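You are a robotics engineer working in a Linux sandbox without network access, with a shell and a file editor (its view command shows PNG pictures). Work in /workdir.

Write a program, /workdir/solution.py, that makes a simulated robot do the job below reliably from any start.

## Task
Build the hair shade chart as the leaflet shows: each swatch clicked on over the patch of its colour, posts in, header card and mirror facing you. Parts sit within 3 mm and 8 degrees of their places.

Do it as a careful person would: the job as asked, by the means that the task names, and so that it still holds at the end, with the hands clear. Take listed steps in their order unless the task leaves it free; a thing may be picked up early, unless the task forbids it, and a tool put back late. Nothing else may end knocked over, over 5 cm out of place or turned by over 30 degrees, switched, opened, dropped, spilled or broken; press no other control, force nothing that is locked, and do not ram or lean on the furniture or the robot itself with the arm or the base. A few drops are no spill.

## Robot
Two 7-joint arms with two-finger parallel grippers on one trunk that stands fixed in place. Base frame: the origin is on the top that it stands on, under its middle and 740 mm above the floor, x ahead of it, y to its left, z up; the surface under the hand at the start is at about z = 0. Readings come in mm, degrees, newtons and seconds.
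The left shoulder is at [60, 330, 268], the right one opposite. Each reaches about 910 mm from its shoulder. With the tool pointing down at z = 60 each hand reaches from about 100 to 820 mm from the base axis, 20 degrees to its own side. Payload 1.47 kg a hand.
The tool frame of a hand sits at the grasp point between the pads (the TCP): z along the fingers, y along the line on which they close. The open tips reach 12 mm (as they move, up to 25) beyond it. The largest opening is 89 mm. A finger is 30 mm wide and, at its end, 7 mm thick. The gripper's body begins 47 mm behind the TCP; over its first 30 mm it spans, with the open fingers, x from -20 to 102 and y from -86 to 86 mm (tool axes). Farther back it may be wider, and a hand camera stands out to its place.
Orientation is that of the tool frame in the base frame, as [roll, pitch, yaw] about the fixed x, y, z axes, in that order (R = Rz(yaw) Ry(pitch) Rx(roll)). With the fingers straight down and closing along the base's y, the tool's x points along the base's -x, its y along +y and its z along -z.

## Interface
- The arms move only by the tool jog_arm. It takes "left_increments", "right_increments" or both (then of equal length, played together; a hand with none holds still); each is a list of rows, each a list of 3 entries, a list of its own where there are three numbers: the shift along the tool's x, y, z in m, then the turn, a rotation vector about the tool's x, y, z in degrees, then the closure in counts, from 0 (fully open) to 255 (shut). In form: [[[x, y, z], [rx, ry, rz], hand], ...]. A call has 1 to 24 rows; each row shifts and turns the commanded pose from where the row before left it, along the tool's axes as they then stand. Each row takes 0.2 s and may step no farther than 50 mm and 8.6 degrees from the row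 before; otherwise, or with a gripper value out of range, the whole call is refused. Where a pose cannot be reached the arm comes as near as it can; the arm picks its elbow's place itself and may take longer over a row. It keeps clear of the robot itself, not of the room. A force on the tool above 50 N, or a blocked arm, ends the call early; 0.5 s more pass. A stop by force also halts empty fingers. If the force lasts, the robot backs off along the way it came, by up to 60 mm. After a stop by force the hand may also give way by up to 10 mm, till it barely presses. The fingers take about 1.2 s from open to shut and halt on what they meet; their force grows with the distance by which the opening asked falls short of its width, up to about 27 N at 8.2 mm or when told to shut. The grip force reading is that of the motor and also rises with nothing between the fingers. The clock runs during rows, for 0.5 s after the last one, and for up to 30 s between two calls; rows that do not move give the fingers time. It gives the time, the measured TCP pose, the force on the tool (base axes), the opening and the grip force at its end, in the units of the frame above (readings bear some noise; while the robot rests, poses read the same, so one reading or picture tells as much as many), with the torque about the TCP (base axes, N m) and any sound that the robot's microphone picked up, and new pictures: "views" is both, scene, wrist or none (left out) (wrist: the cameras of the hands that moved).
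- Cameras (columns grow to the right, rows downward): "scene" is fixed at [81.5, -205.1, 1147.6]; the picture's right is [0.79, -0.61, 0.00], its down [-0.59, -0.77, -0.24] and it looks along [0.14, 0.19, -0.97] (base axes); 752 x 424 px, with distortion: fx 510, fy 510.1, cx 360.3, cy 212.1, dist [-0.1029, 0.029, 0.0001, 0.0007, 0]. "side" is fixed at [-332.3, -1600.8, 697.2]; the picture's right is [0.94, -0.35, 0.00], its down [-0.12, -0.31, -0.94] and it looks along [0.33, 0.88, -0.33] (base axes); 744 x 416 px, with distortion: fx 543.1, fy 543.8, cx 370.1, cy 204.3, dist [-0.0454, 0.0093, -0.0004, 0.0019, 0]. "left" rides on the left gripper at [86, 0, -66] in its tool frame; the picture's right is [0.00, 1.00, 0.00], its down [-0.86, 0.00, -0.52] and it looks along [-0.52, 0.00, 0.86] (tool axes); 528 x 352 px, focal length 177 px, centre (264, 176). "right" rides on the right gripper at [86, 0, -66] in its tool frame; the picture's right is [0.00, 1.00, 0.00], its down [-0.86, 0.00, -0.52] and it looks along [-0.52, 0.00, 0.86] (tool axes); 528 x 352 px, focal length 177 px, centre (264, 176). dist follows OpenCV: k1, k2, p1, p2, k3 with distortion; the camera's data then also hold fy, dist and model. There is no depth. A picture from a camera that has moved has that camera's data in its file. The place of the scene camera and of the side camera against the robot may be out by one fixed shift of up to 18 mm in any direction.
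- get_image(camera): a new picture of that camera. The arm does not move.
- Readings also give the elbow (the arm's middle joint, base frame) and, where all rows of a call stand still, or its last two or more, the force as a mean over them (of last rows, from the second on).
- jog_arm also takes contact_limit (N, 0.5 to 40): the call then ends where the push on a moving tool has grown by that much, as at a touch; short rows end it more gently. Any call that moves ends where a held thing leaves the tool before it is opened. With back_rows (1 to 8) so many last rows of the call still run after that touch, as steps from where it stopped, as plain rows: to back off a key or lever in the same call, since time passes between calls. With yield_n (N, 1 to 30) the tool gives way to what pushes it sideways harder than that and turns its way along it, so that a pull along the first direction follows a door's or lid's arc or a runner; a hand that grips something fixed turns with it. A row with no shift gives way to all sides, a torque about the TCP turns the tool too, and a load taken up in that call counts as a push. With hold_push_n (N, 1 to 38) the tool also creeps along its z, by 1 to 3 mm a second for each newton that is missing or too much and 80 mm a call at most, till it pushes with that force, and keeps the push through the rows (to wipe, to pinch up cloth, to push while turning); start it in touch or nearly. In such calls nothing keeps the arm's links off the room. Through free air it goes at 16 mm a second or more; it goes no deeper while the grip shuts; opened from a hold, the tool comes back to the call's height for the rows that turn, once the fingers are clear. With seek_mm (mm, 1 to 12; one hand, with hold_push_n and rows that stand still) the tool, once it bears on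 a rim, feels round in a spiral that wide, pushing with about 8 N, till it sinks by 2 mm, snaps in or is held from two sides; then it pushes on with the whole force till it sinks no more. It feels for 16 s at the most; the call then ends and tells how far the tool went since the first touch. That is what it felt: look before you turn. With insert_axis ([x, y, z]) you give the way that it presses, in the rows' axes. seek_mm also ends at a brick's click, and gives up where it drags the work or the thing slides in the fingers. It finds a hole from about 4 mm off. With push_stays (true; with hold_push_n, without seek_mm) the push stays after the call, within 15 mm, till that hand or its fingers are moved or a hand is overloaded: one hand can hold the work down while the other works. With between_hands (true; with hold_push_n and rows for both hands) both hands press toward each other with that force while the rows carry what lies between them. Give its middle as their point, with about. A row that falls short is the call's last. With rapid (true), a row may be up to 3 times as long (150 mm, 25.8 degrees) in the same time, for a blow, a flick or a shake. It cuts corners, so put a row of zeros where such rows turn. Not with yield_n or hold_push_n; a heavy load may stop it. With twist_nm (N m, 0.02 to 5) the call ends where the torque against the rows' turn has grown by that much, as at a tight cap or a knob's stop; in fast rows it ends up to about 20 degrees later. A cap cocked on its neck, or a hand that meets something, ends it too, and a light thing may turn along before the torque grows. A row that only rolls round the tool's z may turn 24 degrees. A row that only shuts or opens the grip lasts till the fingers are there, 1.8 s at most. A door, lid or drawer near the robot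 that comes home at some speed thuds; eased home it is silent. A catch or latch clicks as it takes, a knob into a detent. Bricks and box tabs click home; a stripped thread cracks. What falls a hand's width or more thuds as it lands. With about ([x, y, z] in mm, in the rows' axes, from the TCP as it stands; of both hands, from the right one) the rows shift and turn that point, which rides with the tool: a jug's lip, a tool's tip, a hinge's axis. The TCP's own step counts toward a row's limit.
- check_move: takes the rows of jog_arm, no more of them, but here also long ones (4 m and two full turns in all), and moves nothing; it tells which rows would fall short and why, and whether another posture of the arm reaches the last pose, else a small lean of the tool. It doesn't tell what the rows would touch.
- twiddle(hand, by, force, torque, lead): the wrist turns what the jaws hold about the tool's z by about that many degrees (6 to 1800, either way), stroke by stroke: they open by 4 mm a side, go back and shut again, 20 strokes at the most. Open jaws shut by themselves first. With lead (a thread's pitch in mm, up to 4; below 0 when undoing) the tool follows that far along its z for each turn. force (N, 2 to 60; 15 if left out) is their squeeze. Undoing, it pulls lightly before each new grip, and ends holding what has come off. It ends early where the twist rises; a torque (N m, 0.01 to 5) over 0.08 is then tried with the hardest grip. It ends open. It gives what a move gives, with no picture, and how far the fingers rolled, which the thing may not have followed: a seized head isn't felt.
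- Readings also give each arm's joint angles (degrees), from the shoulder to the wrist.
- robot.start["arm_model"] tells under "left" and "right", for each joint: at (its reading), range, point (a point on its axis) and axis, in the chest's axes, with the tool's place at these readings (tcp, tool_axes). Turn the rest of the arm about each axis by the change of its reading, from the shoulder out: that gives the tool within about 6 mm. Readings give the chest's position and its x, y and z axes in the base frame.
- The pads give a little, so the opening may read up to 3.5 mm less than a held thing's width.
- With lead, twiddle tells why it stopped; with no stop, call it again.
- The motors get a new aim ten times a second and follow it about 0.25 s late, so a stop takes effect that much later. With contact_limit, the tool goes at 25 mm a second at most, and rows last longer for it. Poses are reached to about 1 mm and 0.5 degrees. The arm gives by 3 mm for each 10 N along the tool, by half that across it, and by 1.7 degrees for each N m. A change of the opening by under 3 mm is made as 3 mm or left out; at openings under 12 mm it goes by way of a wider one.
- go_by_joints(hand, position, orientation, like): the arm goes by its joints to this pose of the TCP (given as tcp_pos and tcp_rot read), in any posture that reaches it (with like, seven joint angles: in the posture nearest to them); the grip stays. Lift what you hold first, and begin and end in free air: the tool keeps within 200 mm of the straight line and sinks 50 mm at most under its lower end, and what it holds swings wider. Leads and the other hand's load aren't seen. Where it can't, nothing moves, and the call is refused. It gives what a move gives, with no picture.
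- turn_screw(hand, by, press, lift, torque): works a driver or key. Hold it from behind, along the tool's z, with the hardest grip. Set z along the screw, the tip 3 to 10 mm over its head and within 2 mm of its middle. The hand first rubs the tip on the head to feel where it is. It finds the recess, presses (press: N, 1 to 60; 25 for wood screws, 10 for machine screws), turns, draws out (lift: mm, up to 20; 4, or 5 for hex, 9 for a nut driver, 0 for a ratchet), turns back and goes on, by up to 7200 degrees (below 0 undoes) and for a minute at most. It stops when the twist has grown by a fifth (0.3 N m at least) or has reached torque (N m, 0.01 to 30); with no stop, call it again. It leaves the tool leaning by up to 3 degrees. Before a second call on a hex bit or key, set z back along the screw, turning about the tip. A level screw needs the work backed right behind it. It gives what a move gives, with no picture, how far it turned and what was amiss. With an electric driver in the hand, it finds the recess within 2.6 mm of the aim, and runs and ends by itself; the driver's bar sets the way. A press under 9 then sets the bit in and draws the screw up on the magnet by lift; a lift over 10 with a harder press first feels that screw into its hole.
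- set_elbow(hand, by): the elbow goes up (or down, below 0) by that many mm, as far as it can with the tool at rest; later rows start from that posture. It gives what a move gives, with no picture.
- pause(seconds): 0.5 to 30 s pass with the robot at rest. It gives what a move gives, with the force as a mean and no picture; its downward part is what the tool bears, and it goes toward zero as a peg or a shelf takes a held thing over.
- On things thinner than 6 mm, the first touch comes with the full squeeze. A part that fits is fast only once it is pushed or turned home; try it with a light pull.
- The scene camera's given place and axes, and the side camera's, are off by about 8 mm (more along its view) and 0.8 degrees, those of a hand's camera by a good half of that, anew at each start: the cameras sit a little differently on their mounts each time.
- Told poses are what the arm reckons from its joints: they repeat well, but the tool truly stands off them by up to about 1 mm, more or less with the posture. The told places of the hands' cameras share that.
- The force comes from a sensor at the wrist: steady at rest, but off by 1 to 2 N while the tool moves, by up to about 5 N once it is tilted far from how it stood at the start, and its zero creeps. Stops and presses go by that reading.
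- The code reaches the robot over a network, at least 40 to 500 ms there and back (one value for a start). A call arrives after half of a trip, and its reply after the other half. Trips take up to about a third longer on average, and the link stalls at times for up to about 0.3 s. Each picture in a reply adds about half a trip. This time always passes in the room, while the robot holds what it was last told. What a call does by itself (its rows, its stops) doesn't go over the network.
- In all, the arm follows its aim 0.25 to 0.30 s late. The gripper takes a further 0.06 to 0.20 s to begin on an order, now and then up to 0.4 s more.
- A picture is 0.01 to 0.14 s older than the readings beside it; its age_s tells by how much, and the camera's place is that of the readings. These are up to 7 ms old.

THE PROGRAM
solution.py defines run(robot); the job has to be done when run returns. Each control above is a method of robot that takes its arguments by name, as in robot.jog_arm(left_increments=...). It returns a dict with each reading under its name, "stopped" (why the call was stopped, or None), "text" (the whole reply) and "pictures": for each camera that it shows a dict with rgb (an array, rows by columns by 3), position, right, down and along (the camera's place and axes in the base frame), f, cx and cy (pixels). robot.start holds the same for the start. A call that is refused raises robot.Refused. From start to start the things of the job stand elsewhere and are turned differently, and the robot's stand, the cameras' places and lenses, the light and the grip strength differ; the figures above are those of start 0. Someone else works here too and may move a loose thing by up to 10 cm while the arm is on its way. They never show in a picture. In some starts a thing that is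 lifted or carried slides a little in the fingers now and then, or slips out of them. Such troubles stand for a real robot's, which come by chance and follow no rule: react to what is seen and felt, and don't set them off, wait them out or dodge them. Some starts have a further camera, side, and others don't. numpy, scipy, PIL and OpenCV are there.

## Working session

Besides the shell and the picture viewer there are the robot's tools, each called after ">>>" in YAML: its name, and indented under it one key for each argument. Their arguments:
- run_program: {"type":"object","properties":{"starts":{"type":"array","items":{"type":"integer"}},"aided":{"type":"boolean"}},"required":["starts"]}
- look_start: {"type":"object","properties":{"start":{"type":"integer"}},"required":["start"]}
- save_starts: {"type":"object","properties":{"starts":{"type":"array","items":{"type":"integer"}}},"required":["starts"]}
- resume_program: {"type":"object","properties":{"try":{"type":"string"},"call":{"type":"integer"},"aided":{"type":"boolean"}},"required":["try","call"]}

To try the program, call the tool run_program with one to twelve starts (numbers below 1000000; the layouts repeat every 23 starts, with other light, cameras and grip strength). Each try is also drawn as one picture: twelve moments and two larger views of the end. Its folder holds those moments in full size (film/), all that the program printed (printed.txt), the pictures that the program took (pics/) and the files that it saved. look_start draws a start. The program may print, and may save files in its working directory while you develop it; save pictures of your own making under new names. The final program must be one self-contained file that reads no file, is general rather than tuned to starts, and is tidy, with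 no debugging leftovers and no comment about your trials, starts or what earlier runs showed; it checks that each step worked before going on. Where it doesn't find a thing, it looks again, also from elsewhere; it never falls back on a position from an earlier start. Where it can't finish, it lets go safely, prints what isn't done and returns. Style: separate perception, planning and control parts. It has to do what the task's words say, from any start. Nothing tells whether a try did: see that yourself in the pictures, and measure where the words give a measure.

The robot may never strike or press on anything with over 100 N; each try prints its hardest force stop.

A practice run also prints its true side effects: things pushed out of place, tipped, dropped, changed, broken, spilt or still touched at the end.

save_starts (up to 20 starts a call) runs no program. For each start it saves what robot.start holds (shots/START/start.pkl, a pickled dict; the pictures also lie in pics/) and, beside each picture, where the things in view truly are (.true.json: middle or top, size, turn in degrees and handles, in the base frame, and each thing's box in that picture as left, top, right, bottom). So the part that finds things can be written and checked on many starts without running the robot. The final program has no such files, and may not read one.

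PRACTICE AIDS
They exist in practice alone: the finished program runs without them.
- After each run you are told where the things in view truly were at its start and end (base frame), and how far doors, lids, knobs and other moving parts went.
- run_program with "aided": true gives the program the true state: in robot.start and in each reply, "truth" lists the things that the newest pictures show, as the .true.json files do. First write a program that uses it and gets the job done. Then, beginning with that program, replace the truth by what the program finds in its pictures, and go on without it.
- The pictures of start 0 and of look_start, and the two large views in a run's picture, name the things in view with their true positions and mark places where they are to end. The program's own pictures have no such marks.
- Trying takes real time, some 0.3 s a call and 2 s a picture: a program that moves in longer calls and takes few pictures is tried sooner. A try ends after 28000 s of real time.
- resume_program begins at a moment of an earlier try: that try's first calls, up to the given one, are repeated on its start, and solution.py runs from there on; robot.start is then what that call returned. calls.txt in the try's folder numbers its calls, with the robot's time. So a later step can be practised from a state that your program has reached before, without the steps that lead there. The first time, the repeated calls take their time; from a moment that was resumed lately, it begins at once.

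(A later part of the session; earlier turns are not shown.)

>>> run_program:
  starts: [0,1,3,5,7,9]
  aided: true

```text
start 0: the program ran to its end; ended at 1037 s after 448 calls; force stops 0; side effects: none; picture: runs/024_start0/film.png
truly, at the start (base frame, mm): grooved post middle [225.0, -215.0, 52.0], turned -11.0 degrees; grooved post middle [461.0, -350.0, 52.0], turned -124.0 degrees; header card middle [465.0, 310.0, 47.0], turned -90.0 degrees; small mirror middle [589.0, -289.0, 47.0], turned 21.0 degrees; black hair swatch middle [472.0, -456.0, 9.0], turned -130.0 degrees; brown hair swatch middle [329.0, 352.0, 9.0], turned -166.0 degrees; gold hair swatch middle [441.0, -236.0, 9.0], turned 128.0 degrees; silver hair swatch middle [88.0, 68.0, 9.0], turned -16.0 degrees; purple hair swatch middle [266.0, -268.0, 9.0], turned 89.0 degrees; red hair swatch middle [70.0, 209.0, 9.0], turned 39.0 degrees; orange hair swatch middle [377.0, 209.0, 9.0], turned -136.0 degrees; pink hair swatch middle [300.0, -369.0, 9.0], turned 99.0 degrees; leaflet middle [652.0, 20.0, 133.0], turned -93.0 degrees; sealed tint gloves carton middle [680.0, -550.0, 45.0], turned -82.0 degrees
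truly, at the end (base frame, mm): grooved post middle [437.0, 102.0, 58.0], turned -90.0 degrees; grooved post middle [611.0, -217.0, 14.0], turned 67.0 degrees; header card middle [465.0, 310.0, 47.0], turned -90.0 degrees; small mirror middle [315.0, -123.0, 53.0], turned -89.0 degrees; black hair swatch middle [350.0, 90.0, 27.0], turned -90.0 degrees; brown hair swatch middle [350.0, 36.0, 27.0], turned -91.0 degrees; gold hair swatch middle [351.0, -18.0, 27.0], turned -91.0 degrees; silver hair swatch middle [351.0, -72.0, 27.0], turned -90.0 degrees; purple hair swatch middle [258.0, 90.0, 27.0], turned -90.0 degrees; red hair swatch middle [258.0, 36.0, 27.0], turned -90.0 degrees; orange hair swatch middle [259.0, -18.0, 27.0], turned -90.0 degrees; pink hair swatch middle [259.0, -72.0, 27.0], turned -90.0 degrees; leaflet middle [652.0, 20.0, 133.0], turned -93.0 degrees
Trouble: no hand can bring the post to its place.
Trouble: no hand can bring the post to its place.
Not fitted: post, header card.

start 1: the program ran to its end; ended at 1101 s after 489 calls; force stops 0; side effects: none; picture: runs/024_start1/film.png
truly, at the start (base frame, mm): grooved post middle [398.0, -362.0, 52.0], turned -40.0 degrees; grooved post middle [488.0, -67.0, 52.0], turned -31.0 degrees; header card middle [465.0, 310.0, 47.0], turned -90.0 degrees; small mirror middle [278.0, -234.0, 47.0], turned -146.0 degrees; black hair swatch middle [398.0, -237.0, 9.0], turned -144.0 degrees; brown hair swatch middle [151.0, 162.0, 9.0], turned 20.0 degrees; gold hair swatch middle [396.0, -559.0, 9.0], turned 97.0 degrees; silver hair swatch middle [387.0, 208.0, 9.0], turned 53.0 degrees; purple hair swatch middle [142.0, -176.0, 9.0], turned -10.0 degrees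; red hair swatch middle [402.0, 365.0, 9.0], turned 22.0 degrees; orange hair swatch middle [138.0, -60.0, 9.0], turned -124.0 degrees; pink hair swatch middle [155.0, -273.0, 9.0], turned -101.0 degrees; leaflet middle [646.0, -108.0, 133.0], turned -89.0 degrees; sealed tint gloves carton middle [680.0, -550.0, 45.0], turned -82.0 degrees
truly, at the end (base frame, mm): grooved post middle [438.0, -122.0, 58.0], turned 90.0 degrees; grooved post middle [437.0, 103.0, 58.0], turned 90.0 degrees; header card middle [437.0, -10.0, 84.0], turned -90.0 degrees; small mirror middle [315.0, -124.0, 53.0], turned -90.0 degrees; black hair swatch middle [350.0, 90.0, 27.0], turned -90.0 degrees; brown hair swatch middle [350.0, 36.0, 27.0], turned -90.0 degrees; gold hair swatch middle [351.0, -18.0, 27.0], turned -90.0 degrees; silver hair swatch middle [351.0, -72.0, 27.0], turned -90.0 degrees; purple hair swatch middle [258.0, 90.0, 27.0], turned -90.0 degrees; red hair swatch middle [258.0, 36.0, 27.0], turned -90.0 degrees; orange hair swatch middle [259.0, -18.0, 27.0], turned -90.0 degrees; pink hair swatch middle [259.0, -72.0, 27.0], turned -90.0 degrees; leaflet middle [646.0, -108.0, 133.0], turned -89.0 degrees
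The chart is built.

start 3: the program ran to its end; ended at 1236 s after 517 calls; force stops 0; side effects: none; picture: runs/024_start3/film.png
truly, at the start (base frame, mm): grooved post middle [392.0, -246.0, 52.0], turned 14.0 degrees; grooved post middle [345.0, -356.0, 52.0], turned -127.0 degrees; header card middle [415.0, 310.0, 47.0], turned -90.0 degrees; small mirror middle [273.0, -279.0, 47.0], turned 145.0 degrees; black hair swatch middle [92.0, -83.0, 9.0], turned -19.0 degrees; brown hair swatch middle [159.0, 423.0, 9.0], turned -7.0 degrees; gold hair swatch middle [454.0, -192.0, 9.0], turned 158.0 degrees; silver hair swatch middle [474.0, 91.0, 9.0], turned 12.0 degrees; purple hair swatch middle [406.0, -439.0, 9.0], turned 127.0 degrees; red hair swatch middle [170.0, 246.0, 9.0], turned 104.0 degrees; orange hair swatch middle [311.0, 292.0, 9.0], turned -34.0 degrees; pink hair swatch middle [246.0, -410.0, 9.0], turned 110.0 degrees; leaflet middle [615.0, -3.0, 133.0], turned -90.0 degrees; sealed tint gloves carton middle [630.0, -550.0, 45.0], turned -82.0 degrees
truly, at the end (base frame, mm): grooved post middle [387.0, 103.0, 58.0], turned -90.0 degrees; grooved post middle [388.0, -122.0, 58.0], turned 91.0 degrees; header card middle [387.0, -9.0, 84.0], turned -90.0 degrees; small mirror middle [265.0, -124.0, 53.0], turned -91.0 degrees; black hair swatch middle [300.0, 90.0, 27.0], turned -90.0 degrees; brown hair swatch middle [300.0, 36.0, 27.0], turned -89.0 degrees; gold hair swatch middle [301.0, -18.0, 27.0], turned -90.0 degrees; silver hair swatch middle [301.0, -72.0, 27.0], turned -90.0 degrees; purple hair swatch middle [208.0, 90.0, 27.0], turned -90.0 degrees; red hair swatch middle [208.0, 36.0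, 27.0], turned -90.0 degrees; orange hair swatch middle [209.0, -18.0, 27.0], turned -90.0 degrees; pink hair swatch middle [209.0, -72.0, 27.0], turned -90.0 degrees; leaflet middle [615.0, -3.0, 133.0], turned -90.0 degrees
The chart is built.

start 5: the program ran to its end; ended at 1326 s after 512 calls; force stops 0; side effects: none; picture: runs/024_start5/film.png
truly, at the start (base frame, mm): grooved post middle [222.0, 14.0, 52.0], turned -79.0 degrees; grooved post middle [341.0, -201.0, 52.0], turned -49.0 degrees; header card middle [689.0, 315.0, 47.0], turned -135.0 degrees; small mirror middle [168.0, -206.0, 47.0], turned 87.0 degrees; black hair swatch middle [-62.0, 119.0, 9.0], turned 108.0 degrees; brown hair swatch middle [438.0, 369.0, 9.0], turned -135.0 degrees; gold hair swatch middle [105.0, 207.0, 9.0], turned 21.0 degrees; silver hair swatch middle [588.0, 536.0, 9.0], turned -77.0 degrees; purple hair swatch middle [120.0, -7.0, 9.0], turned 124.0 degrees; red hair swatch middle [603.0, 338.0, 9.0], turned -74.0 degrees; orange hair swatch middle [234.0, 474.0, 9.0], turned 95.0 degrees; pink hair swatch middle [68.0, -137.0, 9.0], turned -134.0 degrees; leaflet middle [536.0, -33.0, 133.0], turned -132.0 degrees
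truly, at the end (base frame, mm): grooved post middle [523.0, 187.0, 58.0], turned 45.0 degrees; grooved post middle [365.0, 29.0, 58.0], turned -135.0 degrees; header card middle [444.0, 108.0, 84.0], turned -135.0 degrees; small mirror middle [278.0, 113.0, 53.0], turned -135.0 degrees; black hair swatch middle [453.0, 240.0, 27.0], turned -135.0 degrees; brown hair swatch middle [414.0, 201.0, 27.0], turned -134.0 degrees; gold hair swatch middle [377.0, 164.0, 27.0], turned -135.0 degrees; silver hair swatch middle [339.0, 126.0, 27.0], turned -136.0 degrees; purple hair swatch middle [388.0, 305.0, 27.0], turned -135.0 degrees; red hair swatch middle [411.0, 234.0, 31.0], turned -120.0 degrees; orange hair swatch middle [311.0, 228.0, 27.0], turned -134.0 degrees; pink hair swatch middle [273.0, 191.0, 27.0], turned -135.0 degrees; leaflet middle [536.0, -33.0, 133.0], turned -132.0 degrees; sealed tint gloves carton middle [233.0, -446.0, 45.0], turned -127.0 degrees
Trouble: no hand can bring the swatch for patch 6 to its place.
Trouble: no hand can bring the swatch for patch 6 to its place.
Not fitted: swatch for patch 6.

start 7: the program ran to its end; ended at 1258 s after 587 calls; force stops 0; side effects: none; picture: runs/024_start7/film.png
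truly, at the start (base frame, mm): grooved post middle [263.0, -445.0, 52.0], turned 97.0 degrees; grooved post middle [428.0, -325.0, 52.0], turned 96.0 degrees; header card middle [415.0, 310.0, 47.0], turned -90.0 degrees; small mirror middle [259.0, -348.0, 47.0], turned -160.0 degrees; black hair swatch middle [338.0, -501.0, 9.0], turned -116.0 degrees; brown hair swatch middle [510.0, 238.0, 9.0], turned -104.0 degrees; gold hair swatch middle [518.0, -507.0, 9.0], turned -122.0 degrees; silver hair swatch middle [225.0, 195.0, 9.0], turned -169.0 degrees; purple hair swatch middle [228.0, -235.0, 9.0], turned -92.0 degrees; red hair swatch middle [14.0, 132.0, 9.0], turned 107.0 degrees; orange hair swatch middle [96.0, -80.0, 9.0], turned -51.0 degrees; pink hair swatch middle [603.0, -337.0, 9.0], turned 100.0 degrees; leaflet middle [545.0, -46.0, 133.0], turned -103.0 degrees; sealed tint gloves carton middle [630.0, -550.0, 45.0], turned -82.0 degrees
truly, at the end (base frame, mm): grooved post middle [388.0, -122.0, 58.0], turned 90.0 degrees; grooved post middle [387.0, 103.0, 58.0], turned -90.0 degrees; header card middle [387.0, -10.0, 84.0], turned -90.0 degrees; small mirror middle [266.0, -124.0, 53.0], turned -90.0 degrees; black hair swatch middle [300.0, 90.0, 27.0], turned -90.0 degrees; brown hair swatch middle [300.0, 36.0, 27.0], turned -90.0 degrees; gold hair swatch middle [301.0, -18.0, 27.0], turned -90.0 degrees; silver hair swatch middle [301.0, -72.0, 27.0], turned -90.0 degrees; purple hair swatch middle [208.0, 90.0, 27.0], turned -90.0 degrees; red hair swatch middle [208.0, 36.0, 27.0], turned -90.0 degrees; orange hair swatch middle [209.0, -18.0, 27.0], turned -90.0 degrees; pink hair swatch middle [209.0, -72.0, 27.0], turned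 -90.0 degrees; leaflet middle [576.0, -53.0, 133.0], turned -96.0 degrees
The chart is built.

start 9: the program ran to its end; ended at 1223 s after 512 calls; force stops 0; side effects: none; picture: runs/024_start9/film.png
truly, at the start (base frame, mm): grooved post middle [217.0, -306.0, 52.0], turned -143.0 degrees; grooved post middle [480.0, -218.0, 52.0], turned -173.0 degrees; header card middle [415.0, 460.0, 47.0], turned -90.0 degrees; small mirror middle [380.0, -314.0, 47.0], turned -38.0 degrees; black hair swatch middle [116.0, 109.0, 9.0], turned 169.0 degrees; brown hair swatch middle [294.0, 405.0, 9.0], turned -29.0 degrees; gold hair swatch middle [270.0, -77.0, 9.0], turned -66.0 degrees; silver hair swatch middle [182.0, 488.0, 9.0], turned -153.0 degrees; purple hair swatch middle [333.0, -151.0, 9.0], turned 97.0 degrees; red hair swatch middle [202.0, 319.0, 9.0], turned -142.0 degrees; orange hair swatch middle [331.0, 574.0, 9.0], turned 155.0 degrees; pink hair swatch middle [121.0, -154.0, 9.0], turned 6.0 degrees; leaflet middle [582.0, 37.0, 133.0], turned -97.0 degrees; sealed tint gloves carton middle [630.0, -400.0, 45.0], turned -82.0 degrees
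truly, at the end (base frame, mm): grooved post middle [388.0, 28.0, 58.0], turned 90.0 degrees; grooved post middle [387.0, 252.0, 58.0], turned 90.0 degrees; header card middle [387.0, 140.0, 84.0], turned -90.0 degrees; small mirror middle [266.0, 27.0, 53.0], turned -90.0 degrees; black hair swatch middle [300.0, 240.0, 27.0], turned -90.0 degrees; brown hair swatch middle [319.0, 207.0, 27.0], turned -81.0 degrees; gold hair swatch middle [300.0, 132.0, 27.0], turned -90.0 degrees; silver hair swatch middle [300.0, 78.0, 27.0], turned -90.0 degrees; purple hair swatch middle [208.0, 240.0, 27.0], turned -90.0 degrees; red hair swatch middle [208.0, 186.0, 27.0], turned -90.0 degrees; orange hair swatch middle [208.0, 132.0, 27.0], turned -90.0 degrees; pink hair swatch middle [208.0, 78.0, 27.0], turned -90.0 degrees; leaflet middle [582.0, 37.0, 133.0], turned -97.0 degrees
Trouble: no hand can bring the swatch for patch 2 to its place.
Trouble: no hand can bring the swatch for patch 2 to its place.
Not fitted: swatch for patch 2.
```

```bash
cd /workdir && for s in 0 5 9 7; do echo == $s; grep -n "PLAN\|STRAY\|DEV\|TROUBLE\|SEARCH\|REFUSED\|stopped" runs/024_start$s/log.txt | grep -v "SEARCH \[\]" | sed 's/swatch for patch/sw/; s/ F \[.*\] w / w /' | cut -c1-175 | awk '/PLAN/ && !/DRAG|NONE/ && /0\.\] h[-0-9.]* t0.0 (left|right)/ {next} {print}'; done
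```

```text
== 0
57:PLAN sw 1 [ 489.4 -471.     0. ] h-129.5 t0.0 right grip 26 lean 0 0  cost 1.1 = g0.0 p0.0 q0.0 -> [374.4  90.   18. ] h-90.0 t0.0
72:DEV DROP sw 1
73:TROUBLE the sw 1 slipped out
74:TROUBLE the sw 1 slipped out
75:TROUBLE the sw 1 slipped out
78:SEARCH ['sw 1']
89:STRAY sw 1 [343.7 -46.1  18.3] h95.1 t1.1 [0.02, -0.01, 1.0] 0.8 TRUE-EST [ 1.  -1.  -0.5] -1.1
99:STRAY sw 1 [343.7 -46.4  18. ] h93.8 t0.3 [0.0, -0.0, 1.0] 0.8 TRUE-EST [ 0.9 -0.2 -0.1] 0.2
100:PLAN sw 1 [343.7 -46.4  18. ] h93.8 t0.3 right grip 26 lean 0 0  cost 5.0 = g4.0 p0.0 q0.0 -> [232.9 205.5   0.1] h93.8 t0.0
113:SEARCH ['sw 1']
125:STRAY sw 1 [233.7 204.5   0. ] h93.6 t0.0 [0.0, 0.0, 1.0] 0.79 TRUE-EST [-0.2 -0.1  0. ] 0.4
135:STRAY sw 1 [233.7 204.7   0. ] h93.6 t0.0 [0.0, 0.0, 1.0] 0.83 TRUE-EST [-0.2 -0.2  0. ] 0.4
136:PLAN sw 1 [233.7 204.7   0. ] h93.6 t0.0 right grip 26 lean 0 0  cost 1.4 = g0.0 p0.0 q0.0 -> [374.4  90.   18. ] h-90.0 t0.0
157:PLAN sw 2 [333.9 328.6   0. ] h-165.6 t0.0 right grip 26 lean 0 0  cost 1.8 = g0.0 p0.0 q0.0 -> [374.4  36.   18. ] h-90.0 t0.0
171:DEV DROP sw 2
172:TROUBLE the sw 2 slipped out
173:TROUBLE the sw 2 slipped out
174:TROUBLE the sw 2 slipped out
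177:SEARCH ['sw 2']
188:STRAY sw 2 [401.6   7.5  38. ] h97.8 t12.1 [0.01, 0.21, -0.98] 0.84 TRUE-EST [ 0.3  0.3 -0.1] 0.2
198:STRAY sw 2 [401.8   7.5  38. ] h97.7 t11.9 [0.01, 0.21, -0.98] 0.84 TRUE-EST [ 0.1  0.3 -0.2] 0.3
199:PLAN sw 2 [401.8   7.5  38. ] h97.7 t11.9 left grip 26 lean 56 37  cost 47.0 = g42.2 p0.7 q2.8 -> [594.8 337.   15.4] h142.7 t82.0
215:SEARCH ['sw 2']
227:STRAY sw 2 [600.9 345.7   0. ] h143.0 t0.0 [0.0, 0.0, 1.0] 0.93 TRUE-EST [0.4 0.7 0. ] -0.0
228:PLAN sw 2 [600.9 345.7   0. ] h143.0 t0.0 left grip 26 lean 0 0  cost 1.4 = g0.0 p0.0 q0.0 -> [374.4  36.   18. ] h-90.0 t0.0
243:DEV WEAK PRESS
260:PLAN sw 3 [ 421.6 -250.2    0. ] h127.6 t0.0 right grip 26 lean 0 0  cost 0.9 = g0.0 p0.0 q0.0 -> [374.4 -18.   18. ] h-90.0 t0.0
290:PLAN sw 4 [93.9 91.5  0. ] h-16.4 t0.0 right grip 26 lean 0 0  cost 1.1 = g0.0 p0.0 q0.0 -> [374.4 -72.   18. ] h-90.0 t0.0
306:DEV DROP sw 4
307:TROUBLE the sw 4 slipped out
308:TROUBLE the sw 4 slipped out
309:TROUBLE the sw 4 slipped out
312:SEARCH ['sw 4']
324:STRAY sw 4 [303.9 -45.5  18.1] h-107.4 t1.5 [-0.02, -0.01, 1.0] 0.9 TRUE-EST [ 0.5 -0.5 -0.2] 0.4
334:STRAY sw 4 [304. -46.  18.] h-107.6 t0.0 [0.0, 0.0, 1.0] 0.91 TRUE-EST [ 0.4 -0.4 -0. ] 0.6
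335:PLAN sw 4 [304. -46.  18.] h-107.6 t0.0 right grip 26 lean 0 0  cost 29.9 = g15.5 p13.5 q0.0 -> [ 418.6 -264.6    0.1] h-152.6 t0.0
350:SEARCH ['sw 4']
361:STRAY sw 4 [ 417.7 -264.7    0. ] h-152.6 t0.0 [0.0, 0.0, 1.0] 0.9 TRUE-EST [ 0.5 -0.   0. ] -0.4
362:PLAN sw 4 [ 417.7 -264.7    0. ] h-152.6 t0.0 right grip 26 lean 0 0  cost 0.9 = g0.0 p0.0 q0.0 -> [374.4 -72.   18. ] h-90.0 t0.0
383:PLAN sw 5 [ 240.5 -267.7    0. ] h88.5 t0.0 right grip 26 lean 28 28  cost 10.9 = g5.4 p5.0 q0.0 -> [282.4  90.   18. ] h-90.0 t0.0
404:PLAN sw 5 [282.4  90.   18. ] h-90.0 t0.0 right grip 0 lean 0 0 DRAG cost 1.2 = g0.0 p0.0 q0.0 -> [282.4  90.   18. ] h-90.0 t0.0
411:PLAN sw 6 [ 53.4 227.2   0. ] h38.7 t0.0 right grip 26 lean 14 14  cost 15.5 = g1.6 p12.5 q0.0 -> [282.4  36.   18. ] h-90.0 t0.0
433:PLAN sw 7 [393.1 191.    0. ] h-135.1 t0.0 left grip 26 lean 0 0  cost 2.1 = g0.0 p1.2 q0.0 -> [282.4 -18.   18. ] h-90.0 t0.0
456:PLAN sw 8 [ 275.7 -373.3    0. ] h99.0 t0.0 right grip 26 lean 28 28  cost 9.7 = g5.4 p0.0 q3.7 -> [282.4 -72.   18. ] h-90.0 t0.0
478:PLAN post [ 224.  -215.5    0. ] h-10.7 t0.0 left grip 16 lean 0 0  cost 5.5 = g0.0 p4.1 q0.0 -> [436.4 102.    6. ] h-90.0 t0.0
507:PLAN post [ 459.5 -350.     0. ] h56.2 t0.0 right grip 16 lean 0 0  cost 5.1 = g0.0 p4.1 q0.0 -> [ 436.4 -122.     6. ] h-90.0 t0.0
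526:DEV DROP post
527:TROUBLE the post slipped out
528:TROUBLE the post slipped out
529:TROUBLE the post slipped out
532:SEARCH ['post']
543:STRAY post [ 589.7 -264.4   14.5] h-123.9 t89.4 [1.0, 0.0, 0.01] 0.77 TRUE-EST [ 0.9 -0.4 -1. ] 10.9
544:STRAY post [ 589.6 -264.7   14.7] h89.4 t89.3 [1.0, 0.01, -0.01] 0.77 TRUE-EST [ 0.8 -0.  -0.1] -22.4
554:STRAY mirror [ 567.2 -302.6   15.8] h12.2 t83.2 [0.02, -0.99, 0.12] 0.85 TRUE-EST [ 0.8 -0.6 -0.9] 0.8
565:STRAY mirror [ 567.5 -302.2   14.7] h12.8 t83.2 [-0.02, -0.99, 0.12] 0.8 TRUE-EST [ 1.  -0.9  0.2] 0.2
566:PLAN post [ 589.6 -264.7   14.7] h89.4 t89.3 NONE
567:TROUBLE no hand can bring the post to its place
568:PLAN mirror [ 567.5 -302.2   14.7] h12.8 t83.2 right grip 58 lean 1 83  cost 58.8 = g42.6 p13.6 q1.4 -> [ 498.6 -338.3    0. ] h12.8 t0.0
583:SEARCH ['mirror']
594:STRAY mirror [ 497.9 -339.5    0. ] h11.8 t0.0 [0.0, 0.0, 1.0] 0.8 TRUE-EST [1.2 0.1 0. ] 0.2
595:PLAN mirror [ 497.9 -339.5    0. ] h11.8 t0.0 right grip 58 lean 0 0  cost 1.1 = g0.0 p0.0 q0.0 -> [ 309.4 -123.3    6. ] h-90.0 t0.0
656:PLAN post [ 589.6 -264.7   14.7] h89.4 t89.3 NONE
657:TROUBLE no hand can bring the post to its place
== 5
55:PLAN sw 1 [-84.  111.1   0. ] h108.3 t0.0 right grip 26 lean 28 28  cost 8.8 = g5.4 p2.2 q0.0 -> [470.4 222.5  18. ] h-135.0 t0.0
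78:PLAN sw 2 [454.9 351.    0. ] h-135.3 t0.0 left grip 26 lean 0 0  cost 1.0 = g0.0 p0.0 q0.0 -> [432.2 184.3  18. ] h-135.0 t0.0
89:TROUBLE the fingers met something on their way to the sw 2
90:TROUBLE the sw 2 slipped out
91:TROUBLE the sw 2 slipped out
93:SEARCH ['sw 2']
104:STRAY sw 2 [519.2 325.1   0. ] h-141.2 t0.0 [0.0, 0.0, 1.0] 0.89 TRUE-EST [ 0.2 -0.2  0. ] -0.8
105:PLAN sw 2 [519.2 325.1   0. ] h-141.2 t0.0 left grip 26 lean 14 14  cost 2.7 = g1.6 p0.0 q0.0 -> [432.2 184.3  18. ] h-135.0 t0.0
119:DEV DROP sw 2
120:TROUBLE the sw 2 slipped out
121:TROUBLE the sw 2 slipped out
122:TROUBLE the sw 2 slipped out
125:SEARCH ['sw 2']
136:STRAY sw 2 [355.4 201.5  18.1] h-49.6 t0.4 [-0.0, 0.01, 1.0] 0.91 TRUE-EST [0.3 0.4 0. ] 0.6
146:STRAY sw 2 [355.5 201.4  18. ] h-49.4 t0.2 [0.0, 0.0, 1.0] 0.89 TRUE-EST [0.1 0.6 0.1] 0.4
147:PLAN sw 2 [355.5 201.4  18. ] h-49.4 t0.2 right grip 26 lean 0 0  cost 12.4 = g10.9 p0.0 q0.0 -> [263.2 356.8   0.1] h130.6 t0.0
162:SEARCH ['sw 2']
175:STRAY sw 2 [264.  356.5   0. ] h131.2 t0.0 [0.0, 0.0, 1.0] 0.93 TRUE-EST [-0.4  0.3  0. ] -0.2
176:PLAN sw 2 [264.  356.5   0. ] h131.2 t0.0 right grip 26 lean 14 14  cost 3.4 = g1.6 p0.0 q0.0 -> [432.2 184.3  18. ] h-135.0 t0.0
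202:DEV WEAK PRESS
252:PLAN sw 4 [610.6 540.8   0. ] h-76.9 t0.0 left grip 26 lean 0 0  cost 1.5 = g0.0 p0.0 q0.0 -> [355.8 107.9  18. ] h-135.0 t0.0
276:PLAN sw 5 [100.  -21.2   0. ] h123.6 t0.0 left grip 26 lean 14 14  cost 5.7 = g1.6 p0.1 q3.1 -> [405.3 287.5  18. ] h-135.0 t0.0
298:PLAN sw 6 [625.8 344.    0. ] h-74.5 t0.0 left grip 26 lean 14 14  cost 22.3 = g1.6 p12.6 q6.7 -> [367.1 249.3  18. ] h-135.0 t0.0
312:DEV DROP sw 6
313:TROUBLE the sw 6 slipped out
314:TROUBLE the sw 6 slipped out
315:TROUBLE the sw 6 slipped out
318:SEARCH ['sw 6']
329:STRAY sw 6 [431.1 218.4  23.1] h-111.3 t22.7 [0.39, -0.0, 0.92] 0.93 TRUE-EST [ 0.4  0.4 -0.4] -1.7
339:STRAY sw 6 [431.3 218.4  23.2] h-111.3 t22.9 [0.39, 0.01, 0.92] 0.92 TRUE-EST [ 0.3  0.5 -0.3] -1.7
340:PLAN sw 6 [431.3 218.4  23.2] h-111.3 t22.9 left grip 0 lean 0 0 DRAG cost 1.2 = g0.0 p0.2 q0.0 -> [403.6 229.9  23.2] h-111.3 t22.9
350:SEARCH ['sw 6']
361:STRAY sw 6 [429.4 217.7  23. ] h-118.8 t27.1 [0.46, 0.0, 0.89] 0.84 TRUE-EST [ 0.1 -0.   0.1] 1.8
371:STRAY sw 6 [430.4 219.1  22.6] h-115.6 t20.8 [0.36, -0.0, 0.93] 0.87 TRUE-EST [ 0.3  0.4 -0.1] -1.4
372:PLAN sw 6 [430.4 219.1  22.6] h-115.6 t20.8 left grip 0 lean 0 0 DRAG cost 1.5 = g0.0 p0.5 q0.0 -> [402.6 230.5  22.6] h-115.6 t20.8
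382:SEARCH ['sw 6']
393:STRAY sw 6 [430.4 219.4  22.6] h-116.3 t19.9 [0.34, 0.0, 0.94] 0.91 TRUE-EST [ 0.3  0.  -0.1] -0.7
403:STRAY sw 6 [430.4 219.3  22.7] h-116.3 t20.2 [0.35, 0.0, 0.94] 0.91 TRUE-EST [ 0.2  0.1 -0. ] -0.7
404:PLAN sw 6 [430.4 219.3  22.7] h-116.3 t20.2 left grip 0 lean 0 0 DRAG cost 1.3 = g0.0 p0.3 q0.0 -> [402.7 230.7  22.7] h-116.3 t20.2
414:SEARCH ['sw 6']
425:STRAY sw 6 [430.5 219.4  22.7] h-116.8 t20.0 [0.34, 0.0, 0.94] 0.89 TRUE-EST [ 0.   0.8 -0.1] -1.2
435:STRAY sw 6 [430.5 219.3  22.7] h-116.9 t20.5 [0.35, 0.01, 0.94] 0.91 TRUE-EST [0.  0.8 0. ] -1.1
436:PLAN sw 6 [430.5 219.3  22.7] h-116.9 t20.5 left grip 0 lean 0 0 DRAG cost 1.3 = g0.0 p0.3 q0.0 -> [402.8 230.8  22.7] h-116.9 t20.5
446:SEARCH ['sw 6']
457:STRAY sw 6 [430.4 219.   22.7] h-118.6 t19.7 [0.34, -0.0, 0.94] 0.89 TRUE-EST [ 0.6  0.6 -0.2] -1.4
467:STRAY sw 6 [430.5 218.9  22.6] h-118.7 t20.3 [0.35, 0.0, 0.94] 0.9 TRUE-EST [0.5 0.6 0. ] -1.3
468:PLAN sw 6 [430.5 218.9  22.6] h-118.7 t20.3 NONE
469:TROUBLE no hand can bring the sw 6 to its place
470:PLAN sw 7 [210.  470.8   0. ] h94.8 t0.0 left grip 26 lean 28 28  cost 7.7 = g5.4 p1.7 q0.0 -> [266.  414.1   0. ] h139.8 t0.0
484:DEV DROP sw 7
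485:TROUBLE the sw 7 slipped out
486:TROUBLE the sw 7 slipped out
487:TROUBLE the sw 7 slipped out
490:SEARCH ['sw 7']
501:STRAY sw 7 [281.6 424.7   0. ] h135.0 t0.0 [0.0, 0.0, 1.0] 0.98 TRUE-EST [ 0.1 -0.   0. ] -0.0
502:PLAN sw 7 [281.6 424.7   0. ] h135.0 t0.0 right grip 26 lean 27 27  cost 7.4 = g5.4 p0.0 q0.0 -> [328.9 211.1  18. ] h-135.0 t0.0
526:PLAN sw 8 [  85.7 -154.2    0. ] h-134.4 t0.0 left grip 26 lean 0 0  cost 9.5 = g0.0 p0.0 q8.3 -> [290.8 172.9  18. ] h-135.0 t0.0
553:PLAN post [221.4  14.4   0. ] h99.3 t0.0 left grip 16 lean 0 0  cost 5.0 = g0.0 p4.1 q0.0 -> [522.7 187.2   6. ] h-135.0 t0.0
580:PLAN post [ 341.1 -201.9    0. ] h131.1 t0.0 left grip 20 lean 27 27  cost 11.6 = g6.4 p1.2 q2.4 -> [364.4  28.7   6. ] h45.0 t0.0
600:DEV DROP post
601:TROUBLE the post slipped out
602:TROUBLE the post slipped out
603:TROUBLE the post slipped out
606:SEARCH ['post']
617:STRAY post [350.6 -29.9   0. ] h34.8 t0.0 [0.0, 0.0, 1.0] 0.93 TRUE-EST [-0.6 -0.1  0. ] 0.2
618:PLAN post [350.6 -29.9   0. ] h34.8 t0.0 right grip 16 lean 0 0  cost 5.1 = g0.0 p4.1 q0.0 -> [364.4  28.7   6. ] h45.0 t0.0
646:PLAN header card [688.7 314.1   3.9] h-134.9 t0.2 left grip 5 lean 0 0  cost 1.6 = g0.0 p0.0 q0.0 -> [443.5 107.9  41.5] h-135.0 t0.0
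684:PLAN mirror [ 173.5 -206.8    0. ] h87.8 t0.0 left grip 58 lean 0 0  cost 3.3 = g0.0 p0.0 q1.9 -> [273.6 117.6   6. ] h-135.0 t0.0
751:PLAN sw 6 [430.5 218.9  22.6] h-118.7 t20.3 NONE
752:TROUBLE no hand can bring the sw 6 to its place
== 9
74:PLAN sw 1 [110.3  85.2   0. ] h168.8 t0.0 right grip 26 lean 0 0  cost 1.0 = g0.0 p0.0 q0.0 -> [324.6 239.8  18. ] h-90.1 t0.0
96:PLAN sw 2 [305.4 425.2   0. ] h-29.5 t0.0 left grip 26 lean 14 14  cost 3.8 = g1.6 p1.6 q0.0 -> [324.5 185.8  18. ] h-90.1 t0.0
112:DEV DROP sw 2
113:TROUBLE the sw 2 slipped out
114:TROUBLE the sw 2 slipped out
115:TROUBLE the sw 2 slipped out
118:SEARCH ['sw 2']
131:STRAY sw 2 [342.9 211.5  17.9] h-83.3 t1.9 [-0.03, 0.01, 1.0] 0.82 TRUE-EST [ 0.5 -1.4  0.2] 2.3
141:STRAY sw 2 [342.9 210.9  18. ] h-80.4 t0.2 [-0.0, 0.0, 1.0] 0.87 TRUE-EST [0.3 0.2 0. ] -0.6
142:PLAN sw 2 [342.9 210.9  18. ] h-80.4 t0.2 NONE
143:TROUBLE no hand can bring the sw 2 to its place
144:PLAN sw 3 [291.9 -68.5   0. ] h-66.5 t0.0 right grip 26 lean 0 0  cost 0.9 = g0.0 p0.0 q0.0 -> [324.5 131.8  18. ] h-90.1 t0.0
158:DEV DROP sw 3
159:TROUBLE the sw 3 slipped out
160:TROUBLE the sw 3 slipped out
161:TROUBLE the sw 3 slipped out
164:SEARCH ['sw 3']
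175:STRAY sw 3 [259.9  66.7  21.6] h-77.5 t17.0 [-0.29, 0.0, 0.96] 0.84 TRUE-EST [ 0.5  0.1 -0.1] 0.5
185:STRAY sw 3 [260.   66.7  21.6] h-77.5 t16.7 [-0.29, 0.0, 0.96] 0.87 TRUE-EST [ 0.4  0.1 -0.2] 0.5
186:PLAN sw 3 [260.   66.7  21.6] h-77.5 t16.7 left grip 26 lean 16 0  cost 8.8 = g8.0 p0.0 q0.0 -> [229.2 -79.    0.1] h-77.5 t0.0
201:SEARCH ['sw 3']
214:STRAY sw 3 [230.6 -77.6   0. ] h-77.4 t0.0 [0.0, 0.0, 1.0] 0.93 TRUE-EST [ 0.3 -0.1  0. ] 0.4
215:PLAN sw 3 [230.6 -77.6   0. ] h-77.4 t0.0 left grip 26 lean 0 0  cost 1.8 = g0.0 p0.0 q0.7 -> [324.5 131.8  18. ] h-90.1 t0.0
229:DEV WEAK PRESS
247:PLAN sw 4 [192.9 466.6   0. ] h-152.2 t0.0 right grip 26 lean 27 27  cost 7.5 = g5.4 p0.0 q0.0 -> [324.4  77.8  18. ] h-90.1 t0.0
271:PLAN sw 5 [ 307.6 -154.8    0. ] h96.6 t0.0 right grip 26 lean 0 0  cost 4.3 = g0.0 p3.5 q0.0 -> [232.6 239.9  18. ] h-90.1 t0.0
285:DEV DROP sw 5
286:TROUBLE the sw 5 slipped out
287:TROUBLE the sw 5 slipped out
288:TROUBLE the sw 5 slipped out
291:SEARCH ['sw 5']
303:STRAY sw 5 [174.6 156.4  38.5] h-27.1 t11.9 [0.0, 0.21, -0.98] 0.89 TRUE-EST [ 0.3 -0.1 -0.6] 0.1
313:STRAY sw 5 [174.6 156.4  38.4] h-27.0 t12.1 [0.0, 0.21, -0.98] 0.87 TRUE-EST [ 0.3 -0.  -0.4] 0.0
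314:PLAN sw 5 [174.6 156.4  38.4] h-27.0 t12.1 right grip 26 lean 15 14  cost 14.0 = g8.6 p0.0 q4.1 -> [ 65.9 105.6  23.8] h-117.0 t13.0
327:SEARCH ['sw 5']
338:STRAY sw 5 [ 63.6 105.9  20.3] h-117.7 t12.1 [-0.05, 0.2, -0.98] 0.9 TRUE-EST [ 0.5 -0.2 -0.5] 0.7
351:STRAY sw 5 [ 63.7 105.7  20.4] h-117.4 t12.0 [-0.02, 0.21, -0.98] 0.89 TRUE-EST [ 0.5  0.1 -0.5] 0.4
352:PLAN sw 5 [ 63.7 105.7  20.4] h-117.4 t12.0 right grip 26 lean 56 37  cost 57.3 = g42.3 p10.6 q3.3 -> [389.  -96.1  15.4] h17.6 t82.0
363:REFUSED it found no way there; nothing moved [362.9 -56.2 144. ] (array([  51.4,   13.3,   13.6,  139.5,   73.1,   56.4, -148. ]), array([ 26.4,  -5.9,   0. , 143.9,  53.1
370:SEARCH ['sw 5']
381:STRAY sw 5 [388.4 -97.3  14.9] h17.7 t89.3 [-0.01, -1.0, -0.01] 0.83 TRUE-EST [ 1.1 -0.7 -1.3] -0.7
391:STRAY sw 5 [388.5 -97.4  12.5] h18.0 t89.8 [-0.01, -1.0, -0.0] 0.81 TRUE-EST [ 1.1 -0.3  1. ] -1.0
392:PLAN sw 5 [388.5 -97.4  12.5] h18.0 t89.8 right grip 26 lean 25 30  cost 16.3 = g15.3 p0.0 q0.0 -> [ 221.1 -118.9    7.5] h108.0 t35.0
405:SEARCH ['sw 5']
418:STRAY sw 5 [ 220.2 -119.3    0. ] h107.9 t0.0 [0.0, 0.0, 1.0] 0.91 TRUE-EST [ 0.5 -0.2  0. ] 0.1
419:PLAN sw 5 [ 220.2 -119.3    0. ] h107.9 t0.0 right grip 26 lean 15 14  cost 7.2 = g1.6 p5.0 q0.0 -> [232.6 239.9  18. ] h-90.1 t0.0
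441:PLAN sw 6 [216.  299.2   0. ] h-142.0 t0.0 right grip 0 lean 14 14 DRAG cost 3.2 = g1.6 p0.0 q0.0 -> [216.  379.2   0. ] h-142.0 t0.0
451:SEARCH ['sw 6']
463:STRAY sw 6 [216.8 368.4   0. ] h-143.2 t0.0 [0.0, 0.0, 1.0] 0.84 TRUE-EST [-0.1  0.   0. ] 0.2
464:PLAN sw 6 [216.8 368.4   0. ] h-143.2 t0.0 right grip 26 lean 14 14  cost 3.4 = g1.6 p0.0 q0.0 -> [232.5 185.9  18. ] h-90.1 t0.0
487:PLAN sw 7 [320.1 551.    0. ] h154.7 t0.0 left grip 26 lean 0 0  cost 8.1 = g0.0 p0.0 q7.2 -> [232.5 131.9  18. ] h-90.1 t0.0
499:  #358 890s go l [360.9 456.4 172.2] w 0.0  [-72.   5.   0. -18.  -0.  13. 126.] stopped (left hand): the held thing left the tool; the commanded pose  {'heard': 'thud'}
500:TROUBLE the left arm was stopped on its way
501:TROUBLE the sw 7 slipped out
502:TROUBLE the sw 7 slipped out
505:SEARCH ['sw 7']
516:STRAY sw 7 [316.5 517.8   0. ] h108.0 t0.0 [0.0, 0.0, 1.0] 0.97 TRUE-EST [0.2 0.6 0. ] 0.0
517:PLAN sw 7 [316.5 517.8   0. ] h108.0 t0.0 left grip 26 lean 15 14  cost 13.6 = g1.6 p9.1 q2.1 -> [232.5 131.9  18. ] h-90.1 t0.0
539:PLAN sw 8 [ 117.8 -130.6    0. ] h5.7 t0.0 left grip 26 lean 14 14  cost 2.7 = g1.6 p0.0 q0.0 -> [232.4  77.9  18. ] h-90.1 t0.0
561:PLAN post [ 478.9 -218.1    0. ] h8.2 t0.0 right grip 20 lean 0 0  cost 5.7 = g1.0 p3.6 q0.0 -> [386.6 251.8   6. ] h-90.1 t0.0
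592:PLAN post [ 215.7 -307.2    0. ] h37.8 t0.0 left grip 16 lean 0 0  cost 5.7 = g0.0 p4.1 q0.0 -> [386.4  27.8   6. ] h-90.1 t0.0
626:PLAN header card [413.  459.1   3.9] h-89.9 t0.8 left grip 5 lean 0 0  cost 0.9 = g0.0 p0.0 q0.0 -> [386.5 139.8  41.5] h-90.1 t0.0
660:PLAN mirror [ 375.5 -319.7    0. ] h-38.4 t0.0 right grip 58 lean 0 0  cost 1.8 = g0.0 p1.0 q0.0 -> [259.4  26.6   6. ] h-90.1 t0.0
726:PLAN sw 2 [342.9 210.9  18. ] h-80.4 t0.2 NONE
727:TROUBLE no hand can bring the sw 2 to its place
== 7
36:TROUBLE there is no clear way for the right arm
37:TROUBLE there is no clear way for the right arm
73:PLAN sw 1 [ 360.3 -512.3    0. ] h-116.3 t0.0 right grip 26 lean 0 0  cost 0.9 = g0.0 p0.0 q0.0 -> [325.2  90.3  18. ] h-89.9 t0.0
96:PLAN sw 2 [531.2 229.9   0. ] h-105.8 t0.0 left grip 26 lean 14 14  cost 11.1 = g1.6 p8.3 q0.0 -> [325.2  36.3  18. ] h-89.9 t0.0
113:DEV DROP sw 2
114:TROUBLE the sw 2 slipped out
115:TROUBLE the sw 2 slipped out
116:TROUBLE the sw 2 slipped out
119:SEARCH ['sw 2']
130:STRAY sw 2 [361.4  42.4  38.2] h129.1 t12.1 [0.01, 0.21, -0.98] 0.84 TRUE-EST [-0.2 -0.6 -0.3] -0.1
140:STRAY sw 2 [361.3  42.2  38. ] h128.9 t12.2 [0.01, 0.21, -0.98] 0.78 TRUE-EST [-0.1 -0.4 -0. ] 0.1
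141:PLAN sw 2 [361.3  42.2  38. ] h128.9 t12.2 left grip 26 lean 56 38  cost 48.4 = g42.3 p0.7 q4.3 -> [308.  404.3  15.4] h173.9 t82.0
156:SEARCH ['sw 2']
167:STRAY sw 2 [308.6 405.8  15.5] h171.7 t87.3 [-0.02, -1.0, -0.05] 0.72 TRUE-EST [ 0.4  1.2 -1.5] 2.3
177:STRAY sw 2 [308.2 405.8  13.8] h174.0 t89.3 [0.01, -1.0, -0.01] 0.7 TRUE-EST [-0.5  0.4 -0.2] 0.0
178:PLAN sw 2 [308.2 405.8  13.8] h174.0 t89.3 right grip 26 lean 25 30  cost 17.4 = g15.4 p0.0 q0.0 -> [316.  230.5   7.5] h-141.0 t35.0
195:SEARCH ['sw 2']
206:STRAY sw 2 [318.  228.1   0. ] h-141.1 t0.0 [0.0, 0.0, 1.0] 0.91 TRUE-EST [-0.6 -0.1  0. ] 0.1
207:PLAN sw 2 [318.  228.1   0. ] h-141.1 t0.0 right grip 26 lean 0 0  cost 1.5 = g0.0 p0.0 q0.0 -> [325.2  36.3  18. ] h-89.9 t0.0
221:DEV WEAK PRESS
239:PLAN sw 3 [ 538.9 -520.4    0. ] h-122.1 t0.0 right grip 26 lean 14 14  cost 22.6 = g1.6 p19.8 q0.0 -> [325.3 -17.7  18. ] h-89.9 t0.0
263:PLAN sw 4 [229.8 172.1   0. ] h-168.6 t0.0 right grip 26 lean 0 0  cost 1.3 = g0.0 p0.0 q0.0 -> [325.3 -71.7  18. ] h-89.9 t0.0
285:PLAN sw 5 [ 251.3 -236.1    0. ] h-92.0 t0.0 left grip 26 lean 14 14  cost 3.1 = g1.6 p0.0 q0.0 -> [233.2  90.3  18. ] h-89.9 t0.0
307:PLAN sw 6 [ -8.6 124.3   0. ] h107.8 t0.0 right grip 26 lean 15 14  cost 2.7 = g1.6 p0.0 q0.0 -> [233.2  36.3  18. ] h-89.9 t0.0
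326:DEV DROP sw 6
327:TROUBLE the sw 6 slipped out
328:TROUBLE the sw 6 slipped out
329:TROUBLE the sw 6 slipped out
332:SEARCH ['sw 6']
351:STRAY sw 6 [193.   65.8  22.2] h-123.4 t18.7 [-0.32, 0.0, 0.95] 0.9 TRUE-EST [ 0.  -0.8  0.2] 0.4
361:STRAY sw 6 [193.1  65.7  22.3] h-123.2 t18.7 [-0.32, 0.0, 0.95] 0.9 TRUE-EST [ 0.  -0.8  0.3] 0.2
362:PLAN sw 6 [193.1  65.7  22.3] h-123.2 t18.7 left grip 26 lean 18 0  cost 19.9 = g8.0 p11.1 q0.0 -> [ 297.2 -251.3    0. ] h-123.2 t0.0
376:SEARCH ['sw 6']
388:STRAY sw 6 [ 297.5 -251.4    0. ] h-123.0 t0.0 [0.0, 0.0, 1.0] 0.85 TRUE-EST [ 0.  -0.9  0. ] 0.0
400:STRAY mirror [ 257.4 -342.5    0. ] h-161.0 t0.0 [0.0, 0.0, 1.0] 0.88 TRUE-EST [-0.2 -0.3  0. ] 1.0
401:PLAN sw 6 [ 297.5 -251.4    0. ] h-123.0 t0.0 left grip 26 lean 0 0  cost 1.6 = g0.0 p0.0 q0.0 -> [233.2  36.3  18. ] h-89.9 t0.0
423:PLAN sw 7 [115.3 -65.5   0. ] h-51.4 t0.0 left grip 26 lean 14 14  cost 2.6 = g1.6 p0.0 q0.0 -> [233.3 -17.7  18. ] h-89.9 t0.0
445:PLAN sw 8 [ 579.6 -341.6    0. ] h99.8 t0.0 right grip 26 lean 15 14  cost 11.2 = g1.6 p8.3 q0.0 -> [233.3 -71.7  18. ] h-89.9 t0.0
463:DEV DROP sw 8
464:TROUBLE the sw 8 slipped out
465:TROUBLE the sw 8 slipped out
466:TROUBLE the sw 8 slipped out
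469:SEARCH ['sw 8']
480:STRAY sw 8 [126.1 -50.8  20.1] h130.2 t12.8 [0.02, 0.22, -0.98] 0.89 TRUE-EST [-0.2 -0.3  0.1] -0.2
491:STRAY sw 8 [126.9 -50.3  20.2] h130.0 t11.5 [0.0, 0.2, -0.98] 0.9 TRUE-EST [-0.9 -0.4 -0.6] -0.0
492:PLAN sw 8 [126.9 -50.3  20.2] h130.0 t11.5 right grip 26 lean 0 1  cost 15.3 = g5.2 p9.4 q0.0 -> [304.8 220.3  23.8] h-5.0 t13.0
505:SEARCH ['sw 8']
518:STRAY sw 8 [304.5 220.   20.1] h-4.3 t11.9 [-0.0, 0.21, -0.98] 0.87 TRUE-EST [-0.2 -0.  -0.2] -0.7
530:STRAY sw 8 [304.5 219.9  20.4] h-4.4 t12.1 [0.0, 0.21, -0.98] 0.85 TRUE-EST [-0.2  0.1 -0.5] -0.6
531:PLAN sw 8 [304.5 219.9  20.4] h-4.4 t12.1 left grip 26 lean 56 38  cost 56.4 = g42.3 p9.7 q3.8 -> [607.6 254.4  15.4] h175.6 t82.0
542:REFUSED it found no way there; nothing moved [608.6 267.   84. ] (array([ -48.2,   -7. ,   31.6,  149.5,   55.9,   76.9, -146.8]), array([ -6.6,  32. ,   0. , 102. ,  43.1
548:SEARCH ['sw 8']
560:STRAY sw 8 [608.2 263.4   0. ] h176.0 t0.0 [0.0, 0.0, 1.0] 0.85 TRUE-EST [0.1 0.2 0. ] -0.0
561:PLAN sw 8 [608.2 263.4   0. ] h176.0 t0.0 left grip 26 lean 0 0  cost 1.4 = g0.0 p0.0 q0.0 -> [233.3 -71.7  18. ] h-89.9 t0.0
584:PLAN post [ 428.4 -325.6    0. ] h97.0 t0.0 right grip 16 lean 0 0  cost 5.0 = g0.0 p4.1 q0.0 -> [387.2 102.4   6. ] h-89.9 t0.0
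614:PLAN post [ 262.9 -445.3    0. ] h95.9 t0.0 right grip 16 lean 28 28  cost 8.8 = g5.4 p2.8 q0.0 -> [ 387.4 -121.6    6. ] h-89.9 t0.0
631:DEV DROP post
632:TROUBLE the post slipped out
633:TROUBLE the post slipped out
634:TROUBLE the post slipped out
637:SEARCH ['post']
638:STRAY post [ 246.1 -413.8   32. ] h90.0 t0.0 [0.0, 0.0, 1.0] 0.0 TRUE-EST [ 16.9 -31.2 -32. ] 7.0
649:STRAY post [ 419.8 -211.6   38.4] h-160.4 t68.3 [0.88, -0.3, -0.37] 0.83 TRUE-EST [ 3.4 -2.5 -6.2] 35.4
650:PLAN post [ 419.8 -211.6   38.4] h-160.4 t68.3 right grip 16 lean 17 19  cost 17.9 = g11.5 p5.4 q0.0 -> [ 414.1 -376.8   15.4] h109.6 t87.0
658:TROUBLE the fingers did not close on the post
659:TROUBLE the post slipped out
660:TROUBLE the post slipped out
663:SEARCH ['post']
675:STRAY post [ 431.  -212.2   16.6] h-128.7 t87.0 [1.0, -0.0, -0.05] 0.95 TRUE-EST [-0.4 -0.8 -0.9] 2.7
687:STRAY post [ 431.3 -212.4   16.8] h-127.4 t86.9 [1.0, -0.0, -0.05] 0.95 TRUE-EST [-0.6 -0.8 -1. ] 1.4
688:PLAN post [ 431.3 -212.4   16.8] h-127.4 t86.9 right grip 16 lean 33 60  cost 36.8 = g29.7 p6.1 q0.0 -> [ 396.7 -327.9    0. ] h-82.4 t0.0
702:SEARCH ['post']
714:STRAY post [ 396.6 -326.1    0. ] h-81.5 t0.0 [0.0, 0.0, 1.0] 0.94 TRUE-EST [-0.6 -0.9  0. ] -0.5
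715:PLAN post [ 396.6 -326.1    0. ] h-81.5 t0.0 right grip 16 lean 0 0  cost 4.9 = g0.0 p4.1 q0.0 -> [ 387.4 -121.6    6. ] h-89.9 t0.0
742:PLAN header card [416.7 310.    4.1] h-90.1 t1.8 left grip 5 lean 1 0  cost 0.9 = g0.0 p0.0 q0.0 -> [387.3  -9.6  41.5] h-89.9 t0.0
781:PLAN mirror [ 257.4 -342.5    0. ] h-161.0 t0.0 left grip 58 lean 0 0  cost 1.8 = g0.0 p0.0 q0.0 -> [ 260.4 -123.     6. ] h-89.9 t0.0
```

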